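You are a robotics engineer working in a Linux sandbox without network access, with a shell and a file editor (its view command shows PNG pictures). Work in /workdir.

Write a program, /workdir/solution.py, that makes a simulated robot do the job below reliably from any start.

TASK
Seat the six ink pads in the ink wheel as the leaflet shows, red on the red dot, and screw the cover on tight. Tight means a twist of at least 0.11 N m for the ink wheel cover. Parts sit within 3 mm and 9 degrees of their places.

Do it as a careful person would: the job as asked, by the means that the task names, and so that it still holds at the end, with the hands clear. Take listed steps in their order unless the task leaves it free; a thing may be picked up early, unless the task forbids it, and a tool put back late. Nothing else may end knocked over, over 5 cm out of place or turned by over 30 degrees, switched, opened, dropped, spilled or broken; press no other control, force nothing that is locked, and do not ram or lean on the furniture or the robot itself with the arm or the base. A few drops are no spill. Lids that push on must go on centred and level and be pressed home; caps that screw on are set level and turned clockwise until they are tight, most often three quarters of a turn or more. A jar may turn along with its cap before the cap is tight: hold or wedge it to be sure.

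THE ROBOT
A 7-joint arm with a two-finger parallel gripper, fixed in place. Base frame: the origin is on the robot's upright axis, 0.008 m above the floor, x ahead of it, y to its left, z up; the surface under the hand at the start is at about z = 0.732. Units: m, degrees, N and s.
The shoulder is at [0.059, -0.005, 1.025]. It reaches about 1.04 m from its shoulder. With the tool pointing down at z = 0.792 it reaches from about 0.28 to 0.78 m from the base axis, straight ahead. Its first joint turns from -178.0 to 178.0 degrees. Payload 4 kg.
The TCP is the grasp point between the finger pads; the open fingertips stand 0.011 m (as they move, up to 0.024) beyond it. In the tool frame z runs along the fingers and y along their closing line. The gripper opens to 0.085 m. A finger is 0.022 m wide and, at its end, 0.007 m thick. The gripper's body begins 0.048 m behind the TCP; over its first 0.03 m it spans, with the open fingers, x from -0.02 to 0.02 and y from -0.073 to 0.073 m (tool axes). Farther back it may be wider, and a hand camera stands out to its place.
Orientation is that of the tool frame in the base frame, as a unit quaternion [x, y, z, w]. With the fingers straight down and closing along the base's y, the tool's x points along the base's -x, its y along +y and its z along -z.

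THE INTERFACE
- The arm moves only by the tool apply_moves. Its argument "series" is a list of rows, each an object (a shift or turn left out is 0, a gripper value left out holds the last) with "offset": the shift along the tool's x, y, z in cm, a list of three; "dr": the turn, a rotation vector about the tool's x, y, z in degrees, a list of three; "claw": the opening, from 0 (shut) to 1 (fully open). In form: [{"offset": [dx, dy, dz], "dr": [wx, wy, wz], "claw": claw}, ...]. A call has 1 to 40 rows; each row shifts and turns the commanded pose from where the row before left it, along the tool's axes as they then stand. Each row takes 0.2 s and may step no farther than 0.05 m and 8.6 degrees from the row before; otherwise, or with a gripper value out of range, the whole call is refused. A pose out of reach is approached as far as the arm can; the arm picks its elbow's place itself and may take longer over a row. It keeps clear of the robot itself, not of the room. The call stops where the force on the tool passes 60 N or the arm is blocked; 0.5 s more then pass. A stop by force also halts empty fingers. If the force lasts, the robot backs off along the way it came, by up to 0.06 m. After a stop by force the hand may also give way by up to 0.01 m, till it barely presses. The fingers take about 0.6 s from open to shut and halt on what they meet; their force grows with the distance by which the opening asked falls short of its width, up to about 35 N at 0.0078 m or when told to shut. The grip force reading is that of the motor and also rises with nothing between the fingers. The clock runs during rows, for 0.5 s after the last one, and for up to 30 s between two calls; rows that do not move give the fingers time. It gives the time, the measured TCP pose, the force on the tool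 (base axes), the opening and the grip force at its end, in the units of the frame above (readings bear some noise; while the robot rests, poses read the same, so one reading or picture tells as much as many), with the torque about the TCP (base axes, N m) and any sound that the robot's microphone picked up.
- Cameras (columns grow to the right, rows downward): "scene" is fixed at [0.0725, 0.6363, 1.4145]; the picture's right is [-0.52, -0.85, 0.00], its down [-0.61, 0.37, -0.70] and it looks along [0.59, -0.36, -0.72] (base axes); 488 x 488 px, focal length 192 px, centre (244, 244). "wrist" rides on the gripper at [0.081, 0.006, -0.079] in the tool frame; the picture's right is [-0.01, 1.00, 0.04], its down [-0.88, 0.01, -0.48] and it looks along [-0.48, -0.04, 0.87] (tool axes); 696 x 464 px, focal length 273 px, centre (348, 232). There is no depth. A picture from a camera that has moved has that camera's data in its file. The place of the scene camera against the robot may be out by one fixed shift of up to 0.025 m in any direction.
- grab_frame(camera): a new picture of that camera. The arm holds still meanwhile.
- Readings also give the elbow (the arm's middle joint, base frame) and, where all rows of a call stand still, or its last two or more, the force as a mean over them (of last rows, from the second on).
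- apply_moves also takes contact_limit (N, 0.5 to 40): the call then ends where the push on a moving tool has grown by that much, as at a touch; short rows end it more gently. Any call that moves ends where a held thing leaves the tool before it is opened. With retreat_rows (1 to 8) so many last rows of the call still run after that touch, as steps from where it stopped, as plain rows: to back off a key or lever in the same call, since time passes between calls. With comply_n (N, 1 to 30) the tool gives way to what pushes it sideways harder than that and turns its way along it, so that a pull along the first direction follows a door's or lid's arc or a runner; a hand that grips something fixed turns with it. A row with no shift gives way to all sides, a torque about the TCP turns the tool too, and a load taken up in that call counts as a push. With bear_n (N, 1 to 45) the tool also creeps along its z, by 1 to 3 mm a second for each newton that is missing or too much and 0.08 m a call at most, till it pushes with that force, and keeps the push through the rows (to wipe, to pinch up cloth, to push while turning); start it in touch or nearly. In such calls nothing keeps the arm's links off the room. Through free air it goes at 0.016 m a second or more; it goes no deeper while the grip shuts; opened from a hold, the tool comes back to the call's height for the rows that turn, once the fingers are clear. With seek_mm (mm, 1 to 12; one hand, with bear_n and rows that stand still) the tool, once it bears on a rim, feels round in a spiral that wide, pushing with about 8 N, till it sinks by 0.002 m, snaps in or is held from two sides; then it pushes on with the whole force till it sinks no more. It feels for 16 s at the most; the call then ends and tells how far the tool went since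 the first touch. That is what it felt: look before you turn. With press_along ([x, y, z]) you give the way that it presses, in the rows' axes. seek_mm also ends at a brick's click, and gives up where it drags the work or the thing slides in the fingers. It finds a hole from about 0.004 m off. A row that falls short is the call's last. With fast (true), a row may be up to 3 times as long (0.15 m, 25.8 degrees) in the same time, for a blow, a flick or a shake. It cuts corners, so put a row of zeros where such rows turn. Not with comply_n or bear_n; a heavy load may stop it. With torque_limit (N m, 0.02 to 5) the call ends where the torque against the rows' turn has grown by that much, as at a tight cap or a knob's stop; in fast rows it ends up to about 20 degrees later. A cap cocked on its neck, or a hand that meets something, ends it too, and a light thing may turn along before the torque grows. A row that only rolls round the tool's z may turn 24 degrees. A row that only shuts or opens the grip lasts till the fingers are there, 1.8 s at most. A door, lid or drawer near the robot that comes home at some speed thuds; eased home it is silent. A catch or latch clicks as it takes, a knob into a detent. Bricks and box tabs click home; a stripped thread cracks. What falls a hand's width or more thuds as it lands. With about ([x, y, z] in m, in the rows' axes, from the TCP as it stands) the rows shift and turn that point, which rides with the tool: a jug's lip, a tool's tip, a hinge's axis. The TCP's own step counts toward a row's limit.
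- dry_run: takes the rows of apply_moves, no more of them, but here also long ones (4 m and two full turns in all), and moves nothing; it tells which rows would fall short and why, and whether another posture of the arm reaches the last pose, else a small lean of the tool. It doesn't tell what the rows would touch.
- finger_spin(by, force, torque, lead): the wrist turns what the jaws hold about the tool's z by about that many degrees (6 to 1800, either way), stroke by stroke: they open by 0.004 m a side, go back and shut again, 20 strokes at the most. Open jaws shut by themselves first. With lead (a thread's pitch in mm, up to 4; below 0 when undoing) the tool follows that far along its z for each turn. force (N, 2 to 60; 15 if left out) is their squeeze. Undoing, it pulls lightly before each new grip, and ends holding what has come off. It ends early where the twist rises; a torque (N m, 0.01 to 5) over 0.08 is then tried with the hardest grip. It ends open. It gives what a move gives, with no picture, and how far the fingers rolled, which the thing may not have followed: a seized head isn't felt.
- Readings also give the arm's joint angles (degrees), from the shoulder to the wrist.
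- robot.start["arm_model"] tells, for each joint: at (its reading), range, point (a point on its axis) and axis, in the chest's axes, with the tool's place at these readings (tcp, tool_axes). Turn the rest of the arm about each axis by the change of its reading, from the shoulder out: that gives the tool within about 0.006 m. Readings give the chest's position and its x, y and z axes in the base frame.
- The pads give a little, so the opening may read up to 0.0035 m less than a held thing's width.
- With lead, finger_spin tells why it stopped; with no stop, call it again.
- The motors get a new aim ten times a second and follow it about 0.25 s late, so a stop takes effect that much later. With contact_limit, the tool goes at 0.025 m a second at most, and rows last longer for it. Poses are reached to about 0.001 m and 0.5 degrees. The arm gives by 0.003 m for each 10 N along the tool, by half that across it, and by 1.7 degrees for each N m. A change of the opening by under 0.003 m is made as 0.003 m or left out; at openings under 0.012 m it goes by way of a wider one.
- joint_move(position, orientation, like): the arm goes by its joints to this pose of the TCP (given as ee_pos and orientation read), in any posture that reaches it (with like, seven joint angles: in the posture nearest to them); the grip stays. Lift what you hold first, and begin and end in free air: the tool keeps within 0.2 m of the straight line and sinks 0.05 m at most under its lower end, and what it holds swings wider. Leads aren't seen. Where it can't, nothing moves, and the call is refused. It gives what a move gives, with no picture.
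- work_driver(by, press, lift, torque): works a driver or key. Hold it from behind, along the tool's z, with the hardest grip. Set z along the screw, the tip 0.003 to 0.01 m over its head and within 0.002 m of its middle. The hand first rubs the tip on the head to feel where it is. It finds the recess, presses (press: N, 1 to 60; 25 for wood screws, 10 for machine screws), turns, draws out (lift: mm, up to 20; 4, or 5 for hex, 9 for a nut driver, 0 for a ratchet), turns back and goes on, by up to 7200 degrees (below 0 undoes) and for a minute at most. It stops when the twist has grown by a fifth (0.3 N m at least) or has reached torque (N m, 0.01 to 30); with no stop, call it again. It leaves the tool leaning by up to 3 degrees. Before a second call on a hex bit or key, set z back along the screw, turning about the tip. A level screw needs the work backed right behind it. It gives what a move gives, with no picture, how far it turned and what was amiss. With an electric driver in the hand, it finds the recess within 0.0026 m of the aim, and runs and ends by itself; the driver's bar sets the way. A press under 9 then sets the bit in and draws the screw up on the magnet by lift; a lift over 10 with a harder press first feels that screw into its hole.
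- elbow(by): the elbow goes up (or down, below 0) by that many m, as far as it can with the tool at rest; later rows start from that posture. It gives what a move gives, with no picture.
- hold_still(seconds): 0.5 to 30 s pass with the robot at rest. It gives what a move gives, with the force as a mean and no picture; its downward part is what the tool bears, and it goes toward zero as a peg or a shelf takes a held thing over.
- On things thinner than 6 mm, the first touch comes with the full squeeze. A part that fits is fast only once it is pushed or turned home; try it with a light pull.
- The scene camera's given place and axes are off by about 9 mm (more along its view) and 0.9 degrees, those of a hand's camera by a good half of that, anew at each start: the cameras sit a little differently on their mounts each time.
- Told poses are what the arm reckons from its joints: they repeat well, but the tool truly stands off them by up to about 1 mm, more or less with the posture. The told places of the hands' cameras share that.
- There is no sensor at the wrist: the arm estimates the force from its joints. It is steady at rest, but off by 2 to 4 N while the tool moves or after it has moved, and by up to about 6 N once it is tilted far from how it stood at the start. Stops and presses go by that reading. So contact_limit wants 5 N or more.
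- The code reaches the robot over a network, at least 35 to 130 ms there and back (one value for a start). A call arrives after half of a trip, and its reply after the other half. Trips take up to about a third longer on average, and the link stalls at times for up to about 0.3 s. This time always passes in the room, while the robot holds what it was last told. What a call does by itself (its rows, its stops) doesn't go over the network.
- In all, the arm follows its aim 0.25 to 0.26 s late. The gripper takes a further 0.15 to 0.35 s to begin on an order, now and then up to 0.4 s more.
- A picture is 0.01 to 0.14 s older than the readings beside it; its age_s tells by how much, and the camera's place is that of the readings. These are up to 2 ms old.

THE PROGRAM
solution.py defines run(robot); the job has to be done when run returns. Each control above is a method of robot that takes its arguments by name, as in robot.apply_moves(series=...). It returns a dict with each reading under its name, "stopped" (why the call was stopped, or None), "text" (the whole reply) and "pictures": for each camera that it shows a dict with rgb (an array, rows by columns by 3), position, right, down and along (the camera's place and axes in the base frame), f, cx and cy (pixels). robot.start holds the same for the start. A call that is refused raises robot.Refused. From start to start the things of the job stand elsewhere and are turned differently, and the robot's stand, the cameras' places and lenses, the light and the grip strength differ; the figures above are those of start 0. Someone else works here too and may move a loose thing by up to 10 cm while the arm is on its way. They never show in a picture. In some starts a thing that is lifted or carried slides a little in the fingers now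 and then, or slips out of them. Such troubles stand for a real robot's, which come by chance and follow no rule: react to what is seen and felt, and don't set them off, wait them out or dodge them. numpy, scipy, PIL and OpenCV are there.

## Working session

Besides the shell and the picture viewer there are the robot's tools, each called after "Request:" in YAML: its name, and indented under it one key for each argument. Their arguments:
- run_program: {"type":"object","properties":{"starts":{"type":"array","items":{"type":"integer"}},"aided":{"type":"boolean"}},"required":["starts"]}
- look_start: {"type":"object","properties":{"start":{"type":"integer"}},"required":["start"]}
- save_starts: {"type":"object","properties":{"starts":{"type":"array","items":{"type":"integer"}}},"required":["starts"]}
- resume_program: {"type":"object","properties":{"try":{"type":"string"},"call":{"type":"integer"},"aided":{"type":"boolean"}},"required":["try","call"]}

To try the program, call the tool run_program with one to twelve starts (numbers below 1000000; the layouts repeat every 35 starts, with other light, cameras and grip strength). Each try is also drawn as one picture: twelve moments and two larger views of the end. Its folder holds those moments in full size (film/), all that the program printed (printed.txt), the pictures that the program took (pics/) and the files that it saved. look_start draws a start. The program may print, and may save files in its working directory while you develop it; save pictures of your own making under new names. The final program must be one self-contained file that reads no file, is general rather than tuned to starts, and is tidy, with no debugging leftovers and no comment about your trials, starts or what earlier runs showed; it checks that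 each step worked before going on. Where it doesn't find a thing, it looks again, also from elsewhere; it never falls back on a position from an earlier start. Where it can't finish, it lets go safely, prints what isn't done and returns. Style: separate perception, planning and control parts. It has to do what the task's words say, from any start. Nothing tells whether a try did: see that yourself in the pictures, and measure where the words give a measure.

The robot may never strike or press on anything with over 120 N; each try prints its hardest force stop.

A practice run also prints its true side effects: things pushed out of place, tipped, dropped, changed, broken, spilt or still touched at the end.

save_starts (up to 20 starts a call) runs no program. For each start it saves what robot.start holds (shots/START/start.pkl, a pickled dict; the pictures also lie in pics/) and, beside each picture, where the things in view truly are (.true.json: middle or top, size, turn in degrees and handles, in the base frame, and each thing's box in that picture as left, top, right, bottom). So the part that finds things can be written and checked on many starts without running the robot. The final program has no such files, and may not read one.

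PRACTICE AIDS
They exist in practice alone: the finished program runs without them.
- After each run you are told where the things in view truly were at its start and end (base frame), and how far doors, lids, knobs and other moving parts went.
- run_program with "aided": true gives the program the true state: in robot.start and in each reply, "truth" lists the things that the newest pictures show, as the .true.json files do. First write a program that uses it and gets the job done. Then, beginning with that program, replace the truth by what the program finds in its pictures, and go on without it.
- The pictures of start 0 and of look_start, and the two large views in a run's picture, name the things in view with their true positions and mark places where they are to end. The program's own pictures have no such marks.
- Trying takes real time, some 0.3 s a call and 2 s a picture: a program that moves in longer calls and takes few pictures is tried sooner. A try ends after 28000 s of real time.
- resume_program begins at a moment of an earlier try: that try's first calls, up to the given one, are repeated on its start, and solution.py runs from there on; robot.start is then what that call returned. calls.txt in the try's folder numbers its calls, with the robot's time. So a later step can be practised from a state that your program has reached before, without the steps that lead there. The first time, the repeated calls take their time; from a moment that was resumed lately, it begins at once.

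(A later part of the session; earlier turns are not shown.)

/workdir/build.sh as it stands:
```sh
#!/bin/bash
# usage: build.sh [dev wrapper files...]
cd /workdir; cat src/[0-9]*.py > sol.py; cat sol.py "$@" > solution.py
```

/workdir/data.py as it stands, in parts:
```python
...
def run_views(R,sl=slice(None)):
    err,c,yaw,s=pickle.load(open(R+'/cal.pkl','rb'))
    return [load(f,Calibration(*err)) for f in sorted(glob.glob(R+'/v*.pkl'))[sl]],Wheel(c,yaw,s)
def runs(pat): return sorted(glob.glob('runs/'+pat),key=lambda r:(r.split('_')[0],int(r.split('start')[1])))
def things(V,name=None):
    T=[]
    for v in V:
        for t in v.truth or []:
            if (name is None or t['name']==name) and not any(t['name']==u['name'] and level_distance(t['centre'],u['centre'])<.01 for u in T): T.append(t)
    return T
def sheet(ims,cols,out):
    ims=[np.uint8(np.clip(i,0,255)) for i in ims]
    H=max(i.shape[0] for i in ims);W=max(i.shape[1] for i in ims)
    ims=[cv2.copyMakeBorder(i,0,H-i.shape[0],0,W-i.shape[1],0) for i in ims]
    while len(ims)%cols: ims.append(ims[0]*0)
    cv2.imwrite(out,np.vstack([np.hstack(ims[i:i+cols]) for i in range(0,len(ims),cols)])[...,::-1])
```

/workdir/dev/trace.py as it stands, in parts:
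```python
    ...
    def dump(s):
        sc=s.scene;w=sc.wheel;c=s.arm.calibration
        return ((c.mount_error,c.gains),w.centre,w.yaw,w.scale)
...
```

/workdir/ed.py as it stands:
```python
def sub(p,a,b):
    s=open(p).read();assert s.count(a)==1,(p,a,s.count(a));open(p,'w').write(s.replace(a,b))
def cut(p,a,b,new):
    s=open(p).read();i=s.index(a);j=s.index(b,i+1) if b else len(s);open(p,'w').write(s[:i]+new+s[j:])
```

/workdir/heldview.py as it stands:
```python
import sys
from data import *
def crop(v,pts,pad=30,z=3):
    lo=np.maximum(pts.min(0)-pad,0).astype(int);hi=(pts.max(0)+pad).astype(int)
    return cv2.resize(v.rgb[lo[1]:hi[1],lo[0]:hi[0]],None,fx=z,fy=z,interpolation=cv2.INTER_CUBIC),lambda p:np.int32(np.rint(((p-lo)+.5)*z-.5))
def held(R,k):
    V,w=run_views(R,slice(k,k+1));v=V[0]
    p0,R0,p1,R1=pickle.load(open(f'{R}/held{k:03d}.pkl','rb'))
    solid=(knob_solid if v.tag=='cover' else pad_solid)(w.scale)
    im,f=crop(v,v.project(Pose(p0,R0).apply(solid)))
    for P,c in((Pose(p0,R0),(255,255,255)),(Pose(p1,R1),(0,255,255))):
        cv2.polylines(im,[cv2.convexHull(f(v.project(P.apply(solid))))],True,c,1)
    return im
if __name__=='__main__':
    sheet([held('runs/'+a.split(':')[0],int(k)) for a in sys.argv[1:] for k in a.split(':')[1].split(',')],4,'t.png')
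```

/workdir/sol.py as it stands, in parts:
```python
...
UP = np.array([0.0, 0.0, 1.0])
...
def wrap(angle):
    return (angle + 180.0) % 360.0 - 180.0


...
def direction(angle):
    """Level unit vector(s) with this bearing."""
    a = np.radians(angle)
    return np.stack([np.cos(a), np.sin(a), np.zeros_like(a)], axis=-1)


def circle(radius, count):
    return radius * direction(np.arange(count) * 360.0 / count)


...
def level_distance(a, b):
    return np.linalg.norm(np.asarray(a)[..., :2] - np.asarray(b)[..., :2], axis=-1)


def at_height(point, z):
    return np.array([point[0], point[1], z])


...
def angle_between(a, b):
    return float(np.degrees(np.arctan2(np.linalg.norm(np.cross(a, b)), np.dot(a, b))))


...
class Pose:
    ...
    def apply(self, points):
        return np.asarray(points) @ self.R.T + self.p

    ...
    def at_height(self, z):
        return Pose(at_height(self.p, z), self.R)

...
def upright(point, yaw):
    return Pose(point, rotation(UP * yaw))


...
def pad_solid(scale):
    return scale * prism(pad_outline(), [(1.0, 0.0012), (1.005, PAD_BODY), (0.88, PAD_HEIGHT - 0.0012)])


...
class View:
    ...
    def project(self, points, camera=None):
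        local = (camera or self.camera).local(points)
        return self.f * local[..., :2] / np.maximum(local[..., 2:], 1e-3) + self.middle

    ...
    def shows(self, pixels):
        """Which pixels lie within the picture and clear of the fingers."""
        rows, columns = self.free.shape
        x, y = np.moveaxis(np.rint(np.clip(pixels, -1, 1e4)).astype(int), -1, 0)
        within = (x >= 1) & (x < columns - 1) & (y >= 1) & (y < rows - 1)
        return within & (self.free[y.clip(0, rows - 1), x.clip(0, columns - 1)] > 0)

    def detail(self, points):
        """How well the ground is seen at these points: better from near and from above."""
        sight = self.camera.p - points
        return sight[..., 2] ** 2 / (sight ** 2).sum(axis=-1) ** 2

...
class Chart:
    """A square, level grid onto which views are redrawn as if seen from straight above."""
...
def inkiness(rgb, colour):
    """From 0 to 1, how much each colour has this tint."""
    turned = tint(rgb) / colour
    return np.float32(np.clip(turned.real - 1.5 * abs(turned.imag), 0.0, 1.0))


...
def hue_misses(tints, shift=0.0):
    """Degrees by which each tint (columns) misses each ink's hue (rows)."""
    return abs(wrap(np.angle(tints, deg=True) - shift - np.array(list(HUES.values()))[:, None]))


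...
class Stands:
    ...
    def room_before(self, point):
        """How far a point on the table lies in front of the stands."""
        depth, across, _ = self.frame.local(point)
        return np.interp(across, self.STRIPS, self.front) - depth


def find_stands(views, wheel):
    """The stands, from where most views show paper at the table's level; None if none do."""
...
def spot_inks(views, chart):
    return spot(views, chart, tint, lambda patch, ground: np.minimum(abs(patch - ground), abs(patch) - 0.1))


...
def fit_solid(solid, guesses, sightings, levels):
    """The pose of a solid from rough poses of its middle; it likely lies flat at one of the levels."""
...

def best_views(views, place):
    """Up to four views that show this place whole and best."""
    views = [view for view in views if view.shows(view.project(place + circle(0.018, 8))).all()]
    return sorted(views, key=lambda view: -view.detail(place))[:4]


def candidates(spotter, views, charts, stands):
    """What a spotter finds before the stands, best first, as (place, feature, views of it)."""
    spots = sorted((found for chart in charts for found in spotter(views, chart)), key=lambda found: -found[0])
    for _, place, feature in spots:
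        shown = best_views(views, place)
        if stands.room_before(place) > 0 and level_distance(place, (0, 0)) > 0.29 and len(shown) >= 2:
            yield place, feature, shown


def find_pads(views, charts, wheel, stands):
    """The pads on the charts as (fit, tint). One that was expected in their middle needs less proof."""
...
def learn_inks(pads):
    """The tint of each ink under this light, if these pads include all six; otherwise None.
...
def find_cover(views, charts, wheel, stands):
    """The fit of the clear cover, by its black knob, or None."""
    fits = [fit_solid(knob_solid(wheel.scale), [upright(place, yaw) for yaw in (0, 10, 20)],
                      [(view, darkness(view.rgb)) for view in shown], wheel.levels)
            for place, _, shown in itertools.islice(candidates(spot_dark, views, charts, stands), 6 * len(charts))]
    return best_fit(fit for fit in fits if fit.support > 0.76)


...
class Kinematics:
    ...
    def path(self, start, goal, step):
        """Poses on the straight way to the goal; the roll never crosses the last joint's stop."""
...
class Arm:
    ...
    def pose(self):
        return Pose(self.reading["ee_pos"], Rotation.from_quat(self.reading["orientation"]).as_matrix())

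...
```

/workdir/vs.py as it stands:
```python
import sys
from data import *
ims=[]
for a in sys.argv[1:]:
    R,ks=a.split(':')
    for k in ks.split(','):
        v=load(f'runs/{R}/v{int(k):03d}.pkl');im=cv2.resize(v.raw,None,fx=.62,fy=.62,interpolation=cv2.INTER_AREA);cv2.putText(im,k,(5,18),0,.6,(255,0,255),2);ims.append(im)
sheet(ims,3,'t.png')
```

```bash
cd /workdir && cat > t.py <<'E'
from data import *
import sol
R='runs/017_start28'
O,w=run_views(R,slice(3,18));st=find_stands(O,w)
ch=[Chart(at_height(w.centre,w.mat_z+.009*w.scale),.55,.003)]
P=find_pads(O,ch,w,st)
for f,c in P: print(f.pose.p,round(f.support,2),round(f.pose.tilt),abs(c),np.angle(c,deg=True))
for t in things(O,'petal ink pad'): print(t['centre'],st.room_before(np.array(t['centre'])),len(best_views(O,np.array(t['centre']))))
print(learn_inks(P),find_cover(O,[Chart(at_height(w.centre,w.mat_z+.036*w.scale),.55,.003)],w,st))
E
python t.py; python vs.py 017_start28:12,13,14,15,16,17; grep -A12 "FAULT E" runs/017_start30/log.txt | cut -c1-150; grep -m3 -B3 -A3 "out of reach\|STOPPED" <(awk '$1>=350' runs/017_start30/moves.txt) | cut -c1-260; grep -m1 -B19 "does not go in" runs/017_start31/log.txt | cut -c1-150
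```

```text
[ 0.116 -0.547  0.749] 0.9 0 0.62246794 -6.3697186
[ 0.087 -0.688  0.746] 0.92 13 0.54358375 12.258346
[ 0.004 -0.458  0.742] 0.8 0 0.5822046 -136.5796
[ 0.052 -0.569  0.749] 0.96 0 0.46511117 -100.53106
[-0.003 -0.655  0.742] 0.78 0 0.42064404 125.68339
[0.111, -0.548, 0.758] 0.1911358241765649 4
[0.083, -0.688, 0.756] 0.06561341087751257 4
[0.226, -0.429, 0.751] 0.31020880342511437 4
[-0.002, -0.661, 0.751] 0.08770977906536663 4
[0.055, -0.573, 0.758] 0.1795802979280873 4
[0.004, -0.453, 0.751] 0.29510707026553745 4
None Fit(pose=<sol.Pose object at 0x7fe4d6ce2270>, support=np.float64(0.9669318009027005))
358 v114 >> FAULT E
372 v117  there cover 0.99 [-0.  -0.  -0.   0.   0.  -0.2]
372 v117 locate cover [586.4 182.2  15.6] tilt 1 ERR [-0.4 -1.   0.9] yaw -140 true tilt 0
380 v117 >> Trying again to screw the cover on tight: the arm fell short.
384 v117 >> Trying again to set the cover on: the arm fell short.
388 v117 >> Trying again to set the cover on: the arm fell short.
392 v117 >> Trying again to set the cover on: the arm fell short.
396 v117 >> Trying again to set the cover on: the arm fell short.
400 v117 >> Trying again to set the cover on: the arm fell short.
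404 v117 >> Trying again to set the cover on: the arm fell short.
408 v117 >> Trying again to set the cover on: the arm fell short.
412 v117 >> Trying again to set the cover on: the arm fell short.
413 v117 >> Stopped: could not set the cover on. Not done: screwing the cover on tight.
377 apply_ {'series': 1} t 724.6 [0.587, 0.1812, 0.8236] F [-0.5, 1.4, 0.3] Tz 0.07 w 0.0517 q [-6, 56, -49, 79, 44, 65, 166]   order<grip<release<unscrew<close_wheel<persist
378 apply_ {'series': 5} t 726.1 [0.5869, 0.1811, 0.8446] F [-0.9, 0.7, -0.9] Tz 0.04 w 0.0517 q [-6, 55, -50, 78, 43, 67, 166]   order<follow<glide<go<move<rise<release<unscrew<close_wheel<persist
379 apply_ {'series': 1} t 727.3 [0.5868, 0.1811, 0.8446] F [-0.9, 0.8, -0.8] Tz 0.04 w 0.0657 q [-6, 55, -50, 78, 43, 67, 166]   order<grip<look_closely<locate<g<close_wheel<persist
380 apply_ {'series': 12} t 729.7 [0.5883, 0.17, 0.8571] F [-0.2, -0.3, 1.3] Tz 0.02 w 0.0657 q [-9, 92, -119, 77, 99, 117, 176] out of reach, approached as far as the arm can: row 4 (row 4: joint 6, 7 at its end (1 is   order<follow<glide<go<travel<look_from<
381 apply_ {'series': 3} t 730.9 [0.5884, 0.17, 0.8573] F [-0.3, -0.4, 1.2] Tz 0.02 w 0.0657 q [-9, 92, -119, 77, 99, 117, 176]   order<follow<glide<go<move<rise<release<let_go<stand_clear<persist
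382 apply_ {'series': 1} t 731.6 [0.5884, 0.17, 0.8572] F [-0.3, -0.4, 1.3] Tz 0.03 w 0.0657 q [-9, 92, -119, 77, 99, 117, 176]   order<grip<look_closely<locate<g<set_cover_on<persist<close_wheel<persist
383 elbow {'by': 0.3} t 733.0 [0.5884, 0.1701, 0.8569] F [-1.0, -0.7, 1.1] Tz -0.11 w 0.0657 q [-13, 83, -104, 77, 87, 105, 175] out of reach, approached as far as the arm can: row 1  order<keep_elbow_up<look_from<look_closely<locate<g<set_cover_on<persist<clo
384 apply_ {'series': 9} t 733.7 [0.5884, 0.1706, 0.8565] F [-1.3, -0.5, 0.5] Tz -0.05 w 0.0657 q [-12, 86, -108, 77, 90, 109, 175] out of reach, approached as far as the arm can: row 1 (row 1: joint 7 at its end (1 is at   order<follow<glide<go<travel<look_fr
385 apply_ {'series': 3} t 734.9 [0.5885, 0.1706, 0.8569] F [-1.3, -0.5, 0.5] Tz -0.04 w 0.0657 q [-12, 86, -108, 77, 90, 109, 175]   order<follow<glide<go<move<rise<release<let_go<stand_clear<persist<close_wheel<persist
386 apply_ {'series': 1} t 735.6 [0.5885, 0.1706, 0.8568] F [-1.3, -0.6, 0.5] Tz -0.04 w 0.0657 q [-12, 86, -108, 77, 90, 109, 175]   order<grip<look_closely<locate<g<set_cover_on<persist<close_wheel<persist
387 elbow {'by': 0.3} t 736.6 [0.5885, 0.1706, 0.8568] F [-1.4, -0.6, 0.6] Tz -0.04 w 0.0657 q [-12, 86, -108, 77, 90, 109, 175] out of reach, approached as far as the arm can: row 1  order<keep_elbow_up<look_from<look_closely<locate<g<set_cover_on<persist<clo
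254 v82 locate blue [477.5  -6.7  -4.5] tilt 9 ERR [-0.4  0.7  0. ] yaw -0 true tilt 10
254 v82  plan blue 0.9 head -15 pitch 0 cost 0.0 roll -6->157
258 v83  there blue 0.93 [ 0.1 -0.  -0.  -0.   0.   1.9]
261 v84   held 0.81 [ 0.3 -0.3  0.   0.1 -0.  -0. ] w 31.2
264 v85   held 0.83 [-0.1  0.2  1.  -0.  -0.3  0. ] w 31.2
264 v85  rim (array([0.1, 0.1]), 0.0)
267 v85  lower gap 20.9 [ -2.    1.5 -20.9  -0.1  -0.8  -0.2] [-1.6, 1.0, -0.6]
269 v86   held 0.83 [ 0.  -0.2  0.1  0.  -0.2 -0. ] w 31.2
269 v86  rim (array([-0.1, -0.2]), 0.0)
272 v86  lower gap 20.8 [ -1.7   0.6 -20.8  -0.1  -0.4   0. ] [-0.9, 0.9, -0.5]
274 v87   held 0.82 [-0.1  0.2 -0.1 -0.  -0.4  0. ] w 31.2
274 v87  rim (array([0.2, 0.1]), 0.2)
277 v87  lower gap 20.9 [ -1.2   1.1 -20.9  -0.1  -0.8   0.3] [-1.5, 0.7, 0.5]
279 v88   held 0.84 [-0.   0.  -0.1 -0.  -0.3  0. ] w 31.2
279 v88  rim (array([-0.2,  0. ]), 0.0)
282 v88  lower gap 20.9 [ -1.5   0.3 -21.   -0.2  -0.5   0.1] [-0.5, 0.1, 0.6]
284 v89   held 0.83 [-0.  -0.1  0.1  0.  -0.2  0. ] w 31.2
284 v89  rim (array([0.1, 0. ]), -0.2)
287 v89  lower gap 20.8 [ -1.6   0.4 -20.9  -0.   -0.1  -0. ] [-1.6, 0.7, -0.3]
288 v89 >> Trying again to seat the blue pad: the blue pad does not go in.
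```

View /workdir/t.png

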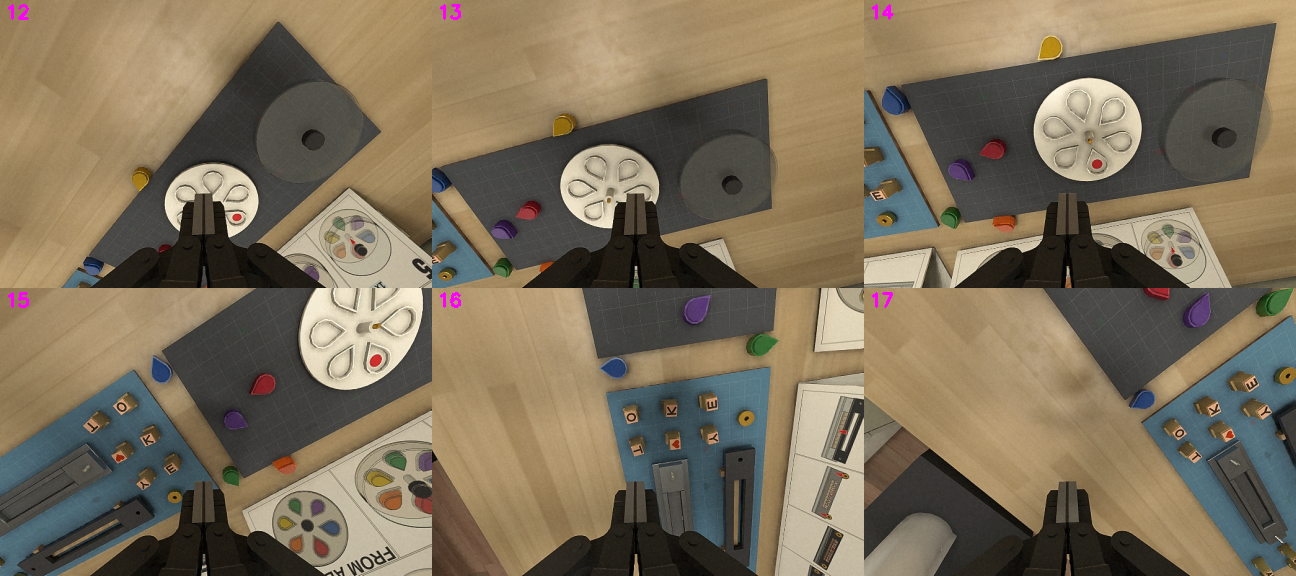

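```bash
cd /workdir && grep -A16 "FAULT B" runs/017_start31/log.txt | cut -c1-130; grep stock runs/017_start31/log.txt; awk '$1>=373 && $1<=376' runs/017_start30/moves.txt | cut -c1-330
```

```text
204 v65 >> FAULT B
211 v68  there green 0.96 [-0.3  0.  -0.   0.  -0.  -1.4]
211 v68 locate green [614.9  62.   -0. ] tilt 0 ERR [-0.3  0.8 -0.2] yaw -0 true tilt 0
211 v68  plan green 3.1 head 15 pitch 0 cost 0.0 roll -4->-130
215 v69  NOT THERE green 0.00 [-0. -0. -0.  0. -0.  0.]
215 v69 >> Trying again to seat the green pad: the green pad is not where it was.
231 v75  there green 0.88 [-0.3 -0.4  0.   0.   0.  -0.1]
231 v75 locate green [547.3 104.9  -0. ] tilt 0 ERR [-0.9  0.6 -0.2] yaw -0 true tilt 0
231 v75  plan green 3.4 head 15 pitch 15 cost 2.2 roll -8->-130
235 v76  there green 0.82 [-0.9  0.1  0.   0.   0.  -0.1]
238 v77   held 0.69 [  0.7  -0.1   0.1   0.    0.1 -21. ] w 31.5
241 v78   held 0.76 [ 0.   0.2 -0.3 -0.1  0.4 20.8] w 31.5
241 v78  rim (array([26.4, 42.3]), 15.2)
244 v78  lower gap 3.0 [ 1.5 -1.1 -2.7  0.1  0.2 -0. ] [0.3, 1.9, 0.0]
247 v79  rim (array([-0.1,  0.1]), 0.0)
247 v79  there green 0.83 [ 0.1 -0.5  0.   0.   0.  -0.2]
254 v82  there blue 0.90 [-0.3 -0.3 -0.   0.  -0.  -1. ]
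41 v17 stock ('red', 'orange', 'yellow', 'purple', 'green', 'blue') [4, 21, 52, 139, -131, -97]
373 apply_ {'series': 16} t 656.2 [0.5866, 0.1821, 0.847] F [-0.1, 0.6, 1.3] Tz -0.03 w 0.0648 q [16, 44, -5, 78, 4, 57, 4]   order<follow<glide<go<travel<unscrew<close_wheel<persist
374 apply_ {'series': 1} t 657.5 [0.5865, 0.1823, 0.8479] F [0.2, -0.1, 0.8] Tz 0.02 w 0.0368 q [16, 44, -5, 78, 4, 58, 4]   order<grip<unscrew<close_wheel<persist
375 apply_ {'series': 10, 'contact_limit': 9} t 660.1 [0.5869, 0.1823, 0.822] F [1.1, -0.1, 1.5] Tz 0.02 w 0.0368 q [16, 46, -5, 80, 4, 54, 4]   order<follow<glide<feel<reach<unscrew<close_wheel<persist
376 finger {'by': -1278.72, 'force': 40, 'lead': -1.25} t 723.4 [0.587, 0.1812, 0.8236] F [-0.5, 1.3, 0.3] Tz 0.08 w 0.0416 q [-6, 56, -49, 79, 44, 65, 166] fingers rolled: -730.0 strokes: 5  order<unscrew<unscrew<close_wheel<persist
```

```bash
cd /workdir && cat > t4.py <<'E'
from data import *
from heldview import crop
R='runs/017_start28';V,w=run_views(R,slice(3,18))
ims=[];solid=pad_solid(w.scale);place=np.array([0.226, -0.429, 0.751])
ch=Chart(at_height(w.centre,w.mat_z+.009*w.scale),.55,.003);A=spot_inks(V,ch);sp=[(i,s) for i,s in enumerate(A) if level_distance(s[1],place)<.02];print(sp,[round(a[0],2) for a in A])
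sp=sp[0][1];print(abs(sp[2]),np.angle(sp[2],deg=True))
S=[(v,inkiness(v.rgb,sp[2])) for v in best_views(V,sp[1])]
f=fit_solid(solid,[upright(sp[1]+.003*direction(y),y) for y in range(0,360,30)],S,w.levels);print(f.support,f.pose.p,f.pose.yaw)
for v,l in S:
    im,g=crop(v,v.project(f.pose.apply(solid)),12,4);cv2.polylines(im,[cv2.convexHull(g(v.project(f.pose.apply(solid))))],True,(255,255,255),1);ims.append(im)
    v.rgb=np.dstack([l*255]*3);ims.append(crop(v,v.project(f.pose.apply(solid)),12,4)[0])
sheet(ims,8,'t.png')
E
python t4.py
```

```text
[(0, (0.5641270875930786, array([ 0.229, -0.426,  0.757]), np.complex128(0.5009058216765275+0.5419759624625591j)))] [0.56, 0.53, 0.48, 0.44, 0.41, 0.39, 0.38, 0.36, 0.35, 0.34, 0.3, 0.29, 0.25, 0.25, 0.23, 0.22, 0.21, 0.2, 0.2, 0.2, 0.17, 0.17, 0.15, 0.15]
0.7380003970707972 47.255222407819865
0.7631275968612554 [ 0.231 -0.423  0.737] 28.040582063552726
```

View /workdir/t.png

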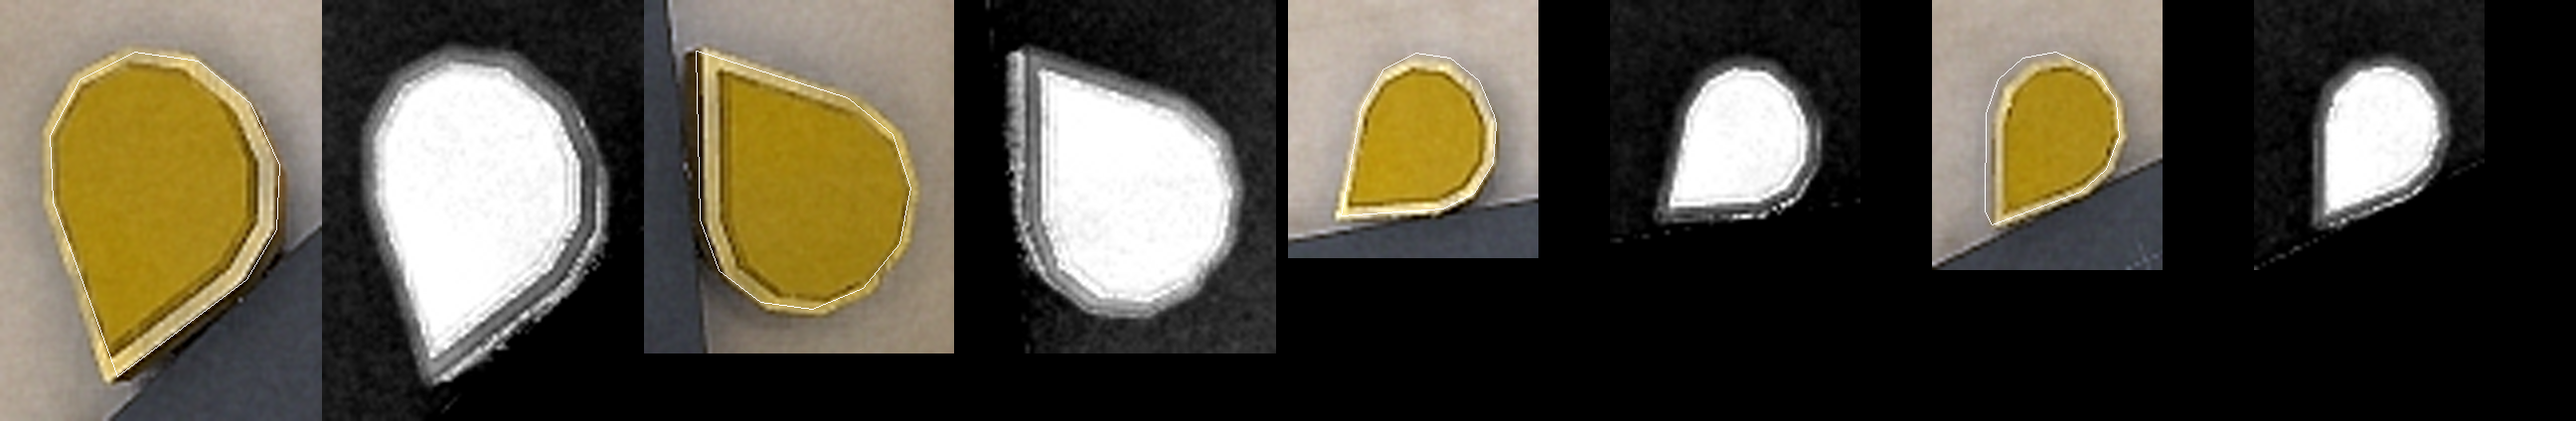

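```bash
cd /workdir && cat > survey_eval.py <<'E'
from data import *
import sol,sys
from multiprocessing import Pool
def work(R):
    M=[l.split() for l in open(R+'/moves.txt') if ' PIC ' in l]
    if '/011' in R: ov=[0,12]
    else:
        ts=[int(m[2]) for m in M if len(m)>3 and 'take_stock' in m[3]];ov=[ts[0]-9,ts[min(5,len(ts)-1)]]
    V,w=run_views(R,slice(ov[0],ov[-1]+1));st=find_stands(V,w)
    P=find_pads(V,[Chart(at_height(w.centre,w.mat_z+.009*w.scale),.55,.003)],w,st)
    c=find_cover(V,[Chart(at_height(w.centre,w.mat_z+.036*w.scale),.55,.003)],w,st)
    T=things(V,'petal ink pad');E=[];false=[]
    for f,col in P:
        m=f.pose.apply(w.scale*np.array((-.0055,0,.01)));t=min(T,key=lambda t:level_distance(t['centre'],m))
        e=1000*np.linalg.norm(t['centre']-m)
        if e>15: false.append((m,round(f.support,2)))
        else: E.append((e,f.support,abs(wrap(f.pose.yaw-t['yaw']-90))))
    return R,np.array(E),false,learn_inks(P) is not None,c and c.support
if __name__=='__main__':
    cv2.setNumThreads(1)
    O=Pool(2).map(work,[R for R in runs(sys.argv[1]) if os.path.exists(R+'/cal.pkl')],1)
    for R,E,false,ok,c in O:
        if len(E)!=6 or false or not ok or E[:,0].max()>2.5 or E[:,1].min()<.74 or E[:,2].max()>8 or not c or c<.85: print(R[5:],len(E),'err %.1f sup %.2f yaw %.0f'%(E[:,0].max(),E[:,1].min(),E[:,2].max()),false,ok,c)
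    E=np.vstack([o[1] for o in O]);print(len(O),np.percentile(E,[1,5,50,95,99],axis=0).T)
E
./build.sh; time OMP_NUM_THREADS=1 python survey_eval.py '01[13-7]*'
cat > t.py <<'E'
from ed import *
cut('src/5_fit.py','def best_views','def candidates','''def best_views(views, place):
    """Up to four views that show this place whole, from near and from different sides."""
    def merit(view):
        apart = min((angle_between(view.camera.p - place, other.camera.p - place) for other in chosen), default=30)
        return view.detail(place) * min(apart / 30, 1.0) ** 2

    views, chosen = [view for view in views if view.shows(view.project(place + circle(0.018, 8))).all()], []
    while len(chosen) < min(4, len(views)):
        chosen.append(max(views, key=merit))
    return chosen


''')
E
python t.py; ./build.sh; time OMP_NUM_THREADS=1 python survey_eval.py '01[13-7]*'
```

```text
011_start2 6 err 4.6 sup 0.79 yaw 5 [] True 0.9724891387773754
011_start5 6 err 2.2 sup 0.73 yaw 2 [] True 0.9657174359351656
011_start10 6 err 2.0 sup 0.88 yaw 2 [] True None
011_start19 6 err 3.6 sup 0.81 yaw 3 [] True 0.9779609499467652
011_start21 6 err 1.1 sup 0.84 yaw 4 [] True None
013_start2 6 err 3.9 sup 0.77 yaw 1 [] True 0.9700657576368343
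013_start8 6 err 2.6 sup 0.82 yaw 2 [] True 0.8804186132139977
014_start2 6 err 4.0 sup 0.77 yaw 1 [] True 0.9725154147550505
014_start9 6 err 4.7 sup 0.78 yaw 4 [] True 0.9773074437210463
015_start5 6 err 2.2 sup 0.71 yaw 1 [] True 0.9812428124184575
015_start10 6 err 1.6 sup 0.72 yaw 2 [] True 0.9610403398637792
015_start14 7 err 2.0 sup 0.78 yaw 1 [] True 0.9621285681991356
015_start16 6 err 2.0 sup 0.73 yaw 1 [] True 0.9491584602794866
016_start10 6 err 1.8 sup 0.72 yaw 3 [] True 0.9710959634604625
016_start17 7 err 9.9 sup 0.67 yaw 145 [] True 0.9565526353775186
016_start19 6 err 3.4 sup 0.80 yaw 1 [] True 0.9814531327851878
016_start23 5 err 3.0 sup 0.86 yaw 2 [] False 0.9700343145474785
016_start25 5 err 2.1 sup 0.90 yaw 2 [] False 0.9492281906022091
016_start27 6 err 1.8 sup 0.73 yaw 2 [] True 0.9729745917273386
017_start28 5 err 1.2 sup 0.78 yaw 2 [] False 0.9669318009027005
017_start30 6 err 2.6 sup 0.85 yaw 1 [] True 0.9264700110552062
017_start31 6 err 3.0 sup 0.83 yaw 1 [] True 0.9463360144204543
47 [[0.276 0.393 1.057 2.479 4.104]
 [0.721 0.776 0.904 0.963 0.972]
 [0.003 0.037 0.66  2.907 4.59 ]]
011_start2 6 err 4.6 sup 0.82 yaw 5 [] True 0.9724891387773754
011_start3 6 err 1.4 sup 0.68 yaw 1 [] True 0.9379262392434277
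011_start5 5 err 2.2 sup 0.90 yaw 2 [] False 0.9657174359351656
011_start10 6 err 2.0 sup 0.85 yaw 2 [] True None
011_start19 6 err 3.6 sup 0.80 yaw 3 [] True 0.9779609499467652
011_start21 6 err 1.1 sup 0.79 yaw 4 [] True None
013_start2 6 err 4.6 sup 0.76 yaw 6 [] True 0.9700657576368318
013_start8 6 err 2.5 sup 0.84 yaw 1 [] True 0.8846540327056256
014_start2 6 err 4.5 sup 0.76 yaw 4 [] True 0.9725154147550432
015_start4 6 err 3.0 sup 0.81 yaw 4 [] True 0.9050507198952732
015_start5 6 err 2.2 sup 0.70 yaw 2 [] True 0.9812428124184575
015_start10 6 err 1.6 sup 0.72 yaw 2 [] True 0.9610403398637617
015_start14 7 err 1.5 sup 0.80 yaw 1 [] True 0.9621285681991409
016_start10 6 err 2.0 sup 0.72 yaw 2 [] True 0.9710959634604536
016_start17 7 err 9.9 sup 0.67 yaw 145 [] True 0.956552635377518
016_start19 6 err 3.4 sup 0.78 yaw 2 [] True 0.9814531327851878
016_start23 5 err 1.2 sup 0.86 yaw 3 [] False 0.9700343145474778
016_start25 5 err 2.1 sup 0.84 yaw 3 [] False 0.9492281906022048
017_start30 6 err 2.6 sup 0.86 yaw 2 [] True 0.9264700110551956
47 [[0.203 0.432 1.054 2.256 4.489]
 [0.715 0.785 0.897 0.956 0.967]
 [0.006 0.049 0.618 3.31  4.361]]
real	1m45.650s
user	3m24.501s
sys	0m1.404s

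real	1m36.577s
user	3m7.040s
sys	0m1.183s
```

```bash
cd /workdir && cat > t4.py <<'E'
from data import *
from heldview import crop
ims=[]
for R in ['011_start5','016_start23','016_start25','015_start5','016_start17','011_start2']:
    R='runs/'+R;V,w=run_views(R,slice(0,13) if '/011' in R else slice(3,18));solid=pad_solid(w.scale)
    A=spot_inks(V,Chart(at_height(w.centre,w.mat_z+.009*w.scale),.55,.003));res=[]
    for t in things(V,'petal ink pad'):
        sp=[(i,s) for i,s in enumerate(A) if level_distance(s[1],t['centre'])<.02]
        if not sp: print(R,'no spot',t['centre']);continue
        i,sp=sp[0];S=[(v,inkiness(v.rgb,sp[2])) for v in best_views(V,sp[1])]
        f=fit_solid(solid,[upright(sp[1]+.003*direction(y),y) for y in range(0,360,30)],S,w.levels);res.append((f.support,i,f,S,t,sp))
    s,i,f,S,t,sp=min(res,key=lambda r:r[0]);print(R,s,'rank',i,max(r[1] for r in res),f.pose.p-w.mat_z*UP,f.pose.tilt,t['tilt'],abs(sp[2]),np.angle(sp[2],deg=True))
    for v,l in (S*2)[:4]:
        P=v.project(f.pose.apply(solid));z=200/(np.ptp(P,axis=0).max()+20)
        im,g=crop(v,P,10,z);cv2.polylines(im,[cv2.convexHull(g(P))],True,(255,255,255),1);ims.append(im)
        keep=v.rgb;v.rgb=np.dstack([l*255]*3);ims.append(crop(v,P,10,z)[0]);v.rgb=keep
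sheet(ims,8,'t.png')
E
python t4.py
```

```text
runs/011_start5 0.6328887825977556 rank 8 8 [ 0.693 -0.077  0.   ] 2.5162538733743885e-07 0 0.3677865486900416 131.52911542126122
runs/016_start23 0.7695517429036085 rank 8 8 [ 0.727  0.1   -0.004] 21.053431644414005 20 0.3639291847799553 131.44643824873592
runs/016_start25 0.6921323445052479 rank 3 7 [ 0.184 -0.419 -0.009] 13.06391548238421 0 0.5573563943109884 -134.3076002865471
runs/015_start5 0.7025782948759444 rank 7 7 [ 0.692 -0.076  0.   ] 4.886445403072793e-07 0 0.36397173140312494 131.66110068186342
runs/016_start17 0.8027709437785864 rank 10 10 [ 0.21  -0.589 -0.   ] 1.0791639616025223e-06 0 0.384888976506225 131.48197854808822
runs/011_start2 0.8171807035705367 rank 2 8 [ 0.62 -0.19 -0.  ] 3.0822434438608495e-07 12 0.5389807217874003 5.910338233978891
```

View /workdir/t.png

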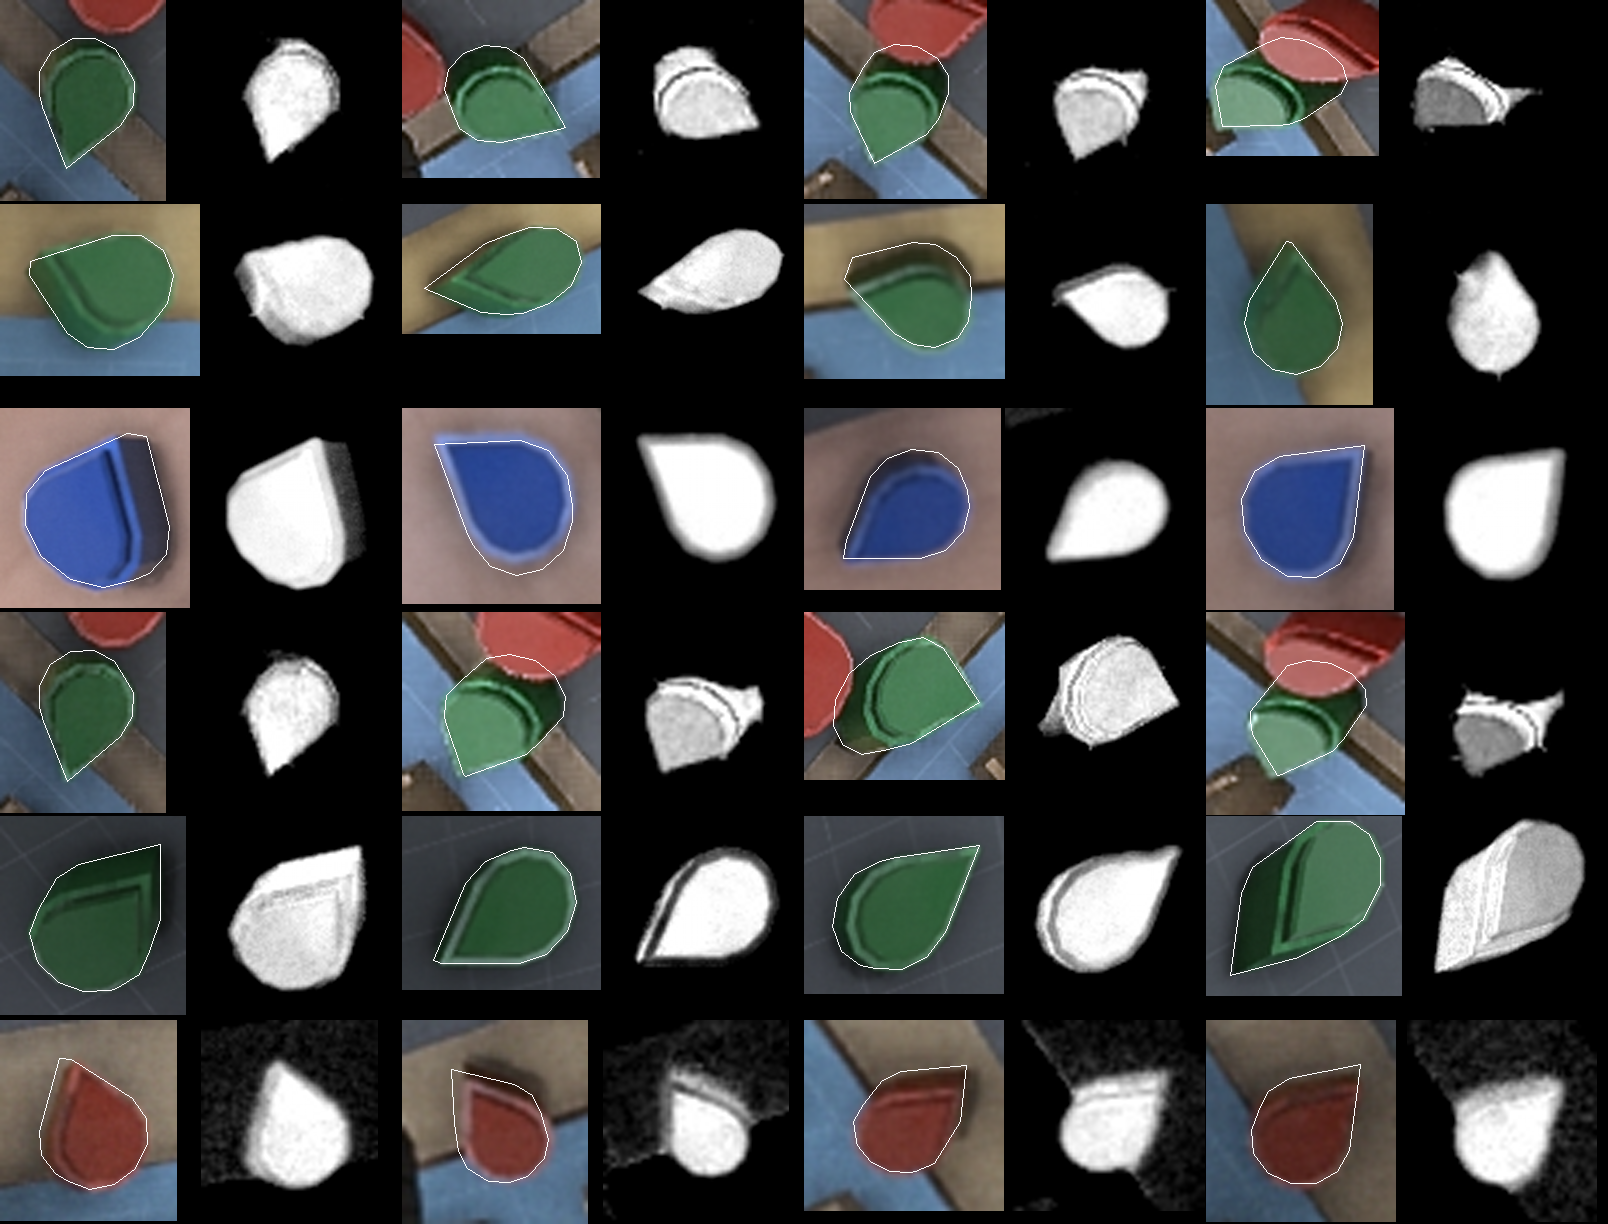

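```bash
cd /workdir && cat > t1.py <<'E'
from data import *
import sol,sys
from multiprocessing import Pool
def work(R):
    M=[l.split() for l in open(R+'/moves.txt') if ' PIC ' in l]
    if '/011' in R: ov=[0,12]
    else:
        ts=[int(m[2]) for m in M if len(m)>3 and 'take_stock' in m[3]];ov=[ts[0]-9,ts[min(5,len(ts)-1)]]
    V,w=run_views(R,slice(ov[0],ov[-1]+1));st=find_stands(V,w);solid=pad_solid(w.scale);out=[];T=things(V)
    for U in (V,V[9:]):
      for place,colour,shown in itertools.islice(candidates(spot_inks,U,[Chart(at_height(w.centre,w.mat_z+.009*w.scale),.55,.003)],st),16):
        if hue_misses([colour]).min()>25: continue
        f=fit_solid(solid,[upright(place+.003*direction(y),y) for y in range(0,360,30)],[(v,inkiness(v.rgb,colour)) for v in shown],w.levels)
        m=f.pose.apply(w.scale*np.array((-.0055,0,.01)));t=min(T,key=lambda t:level_distance(t['centre'],m));d=1000*level_distance(t['centre'],m)
        out.append((R[5:],len(U),t['name'],round(d),round(f.support,2),round(1000*(f.pose.apply(solid)[:,2].min()-w.table_z),1),round(f.pose.tilt),int(np.angle(colour,deg=True)),round(abs(colour),2),len(shown)))
    return out
if __name__=='__main__':
    cv2.setNumThreads(1)
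    O=sum(Pool(2).map(work,[R for R in runs('01[13-7]*') if os.path.exists(R+'/cal.pkl')],1),[]);pickle.dump(O,open('cands.pkl','wb'))
    good=lambda o:o[2]=='petal ink pad' and o[3]<12
    print('TRUE weak');[print(*o) for o in O if good(o) and (o[4]<.68 or o[5]<-3.5)]
    print('FALSE strong');[print(*o) for o in O if not good(o) and o[4]>.56]
E
OMP_NUM_THREADS=1 python t1.py
```

```text
TRUE weak
011_start2 4 petal ink pad 1 0.92 -6.9 19 54 0.57 2
011_start5 13 petal ink pad 1 0.63 7.6 0 131 0.37 4
011_start5 4 petal ink pad 1 0.59 7.6 0 131 0.37 3
011_start8 13 petal ink pad 9 0.58 1.2 0 47 0.42 4
011_start12 13 petal ink pad 9 0.59 7.6 0 15 0.24 4
011_start12 4 petal ink pad 9 0.65 7.6 0 29 0.31 3
011_start20 13 petal ink pad 9 0.57 7.7 0 -4 0.31 4
013_start8 15 petal ink pad 10 0.56 1.2 0 47 0.38 4
013_start8 6 petal ink pad 8 0.54 7.7 0 48 0.37 4
014_start20 6 petal ink pad 8 0.65 1.2 0 43 0.39 3
015_start6 6 petal ink pad 1 0.87 -5.3 11 55 0.62 2
015_start16 6 petal ink pad 10 0.62 7.8 0 21 0.49 2
016_start1 6 petal ink pad 2 0.86 -4.3 2 -135 0.5 2
016_start17 15 petal ink pad 10 0.67 7.8 0 29 0.32 4
016_start17 6 petal ink pad 10 0.64 7.8 0 29 0.32 3
016_start21 15 petal ink pad 11 0.48 1.1 0 -137 0.26 4
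016_start23 15 petal ink pad 1 0.77 -5.4 21 131 0.36 4
016_start25 15 petal ink pad 1 0.69 -4.8 13 -134 0.56 4
016_start25 6 petal ink pad 9 0.63 7.6 0 16 0.43 3
017_start28 6 petal ink pad 2 0.84 -7.8 20 46 0.74 3
017_start29 15 petal ink pad 5 0.32 7.7 0 41 0.34 4
017_start30 6 petal ink pad 9 0.57 7.6 0 -135 0.23 3
FALSE strong
011_start5 4 thumb nut 6 0.58 -4.3 18 36 0.51 2
011_start10 13 thumb nut 6 0.65 1.1 0 42 0.51 4
011_start10 13 clamp frame 59 0.66 -8.4 53 -143 0.36 3
011_start10 4 thumb nut 6 0.85 1.1 0 42 0.51 2
011_start10 4 letter e block 3 0.63 7.6 0 17 0.24 2
011_start12 13 thumb nut 5 0.57 1.1 0 36 0.55 4
011_start12 4 thumb nut 5 0.6 -5.8 18 36 0.55 3
011_start15 13 project board 138 0.66 -10.1 36 31 0.33 3
011_start15 13 project board 142 0.64 -11.4 35 31 0.32 3
011_start21 4 thumb nut 5 0.64 1.1 0 45 0.61 3
015_start6 15 clamp frame 67 0.71 -7.7 60 -146 0.32 4
015_start6 6 thumb nut 5 0.58 1.1 0 50 0.5 3
015_start10 15 thumb nut 3 0.77 -9.6 19 42 0.51 4
015_start10 15 clamp frame 62 0.58 -8.6 51 -143 0.36 4
015_start10 6 thumb nut 6 0.73 1.1 0 42 0.52 3
015_start11 15 thumb nut 3 0.59 -9.4 21 42 0.6 4
015_start12 15 thumb nut 5 0.66 -5.9 22 36 0.54 4
015_start12 6 thumb nut 5 0.75 -4.6 18 36 0.55 4
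015_start15 15 project board 139 0.65 -12.3 35 31 0.33 3
015_start15 15 project board 141 0.63 -11.9 35 31 0.32 3
015_start15 6 project board 136 0.59 -6.2 35 31 0.33 2
016_start10 15 thumb nut 6 0.65 1.1 0 42 0.51 4
016_start10 15 clamp frame 63 0.58 -9.3 51 -143 0.36 4
016_start10 6 thumb nut 4 0.74 -8.5 17 42 0.51 3
016_start21 6 thumb nut 6 0.64 1.1 0 45 0.6 4
016_start22 15 thumb nut 7 0.57 -6.9 21 36 0.51 4
016_start23 15 type holder 184 0.6 -15.6 40 40 0.32 3
016_start23 15 type holder 187 0.58 -15.5 38 40 0.31 3
016_start23 6 type holder 179 0.67 -5.0 41 40 0.32 2
```

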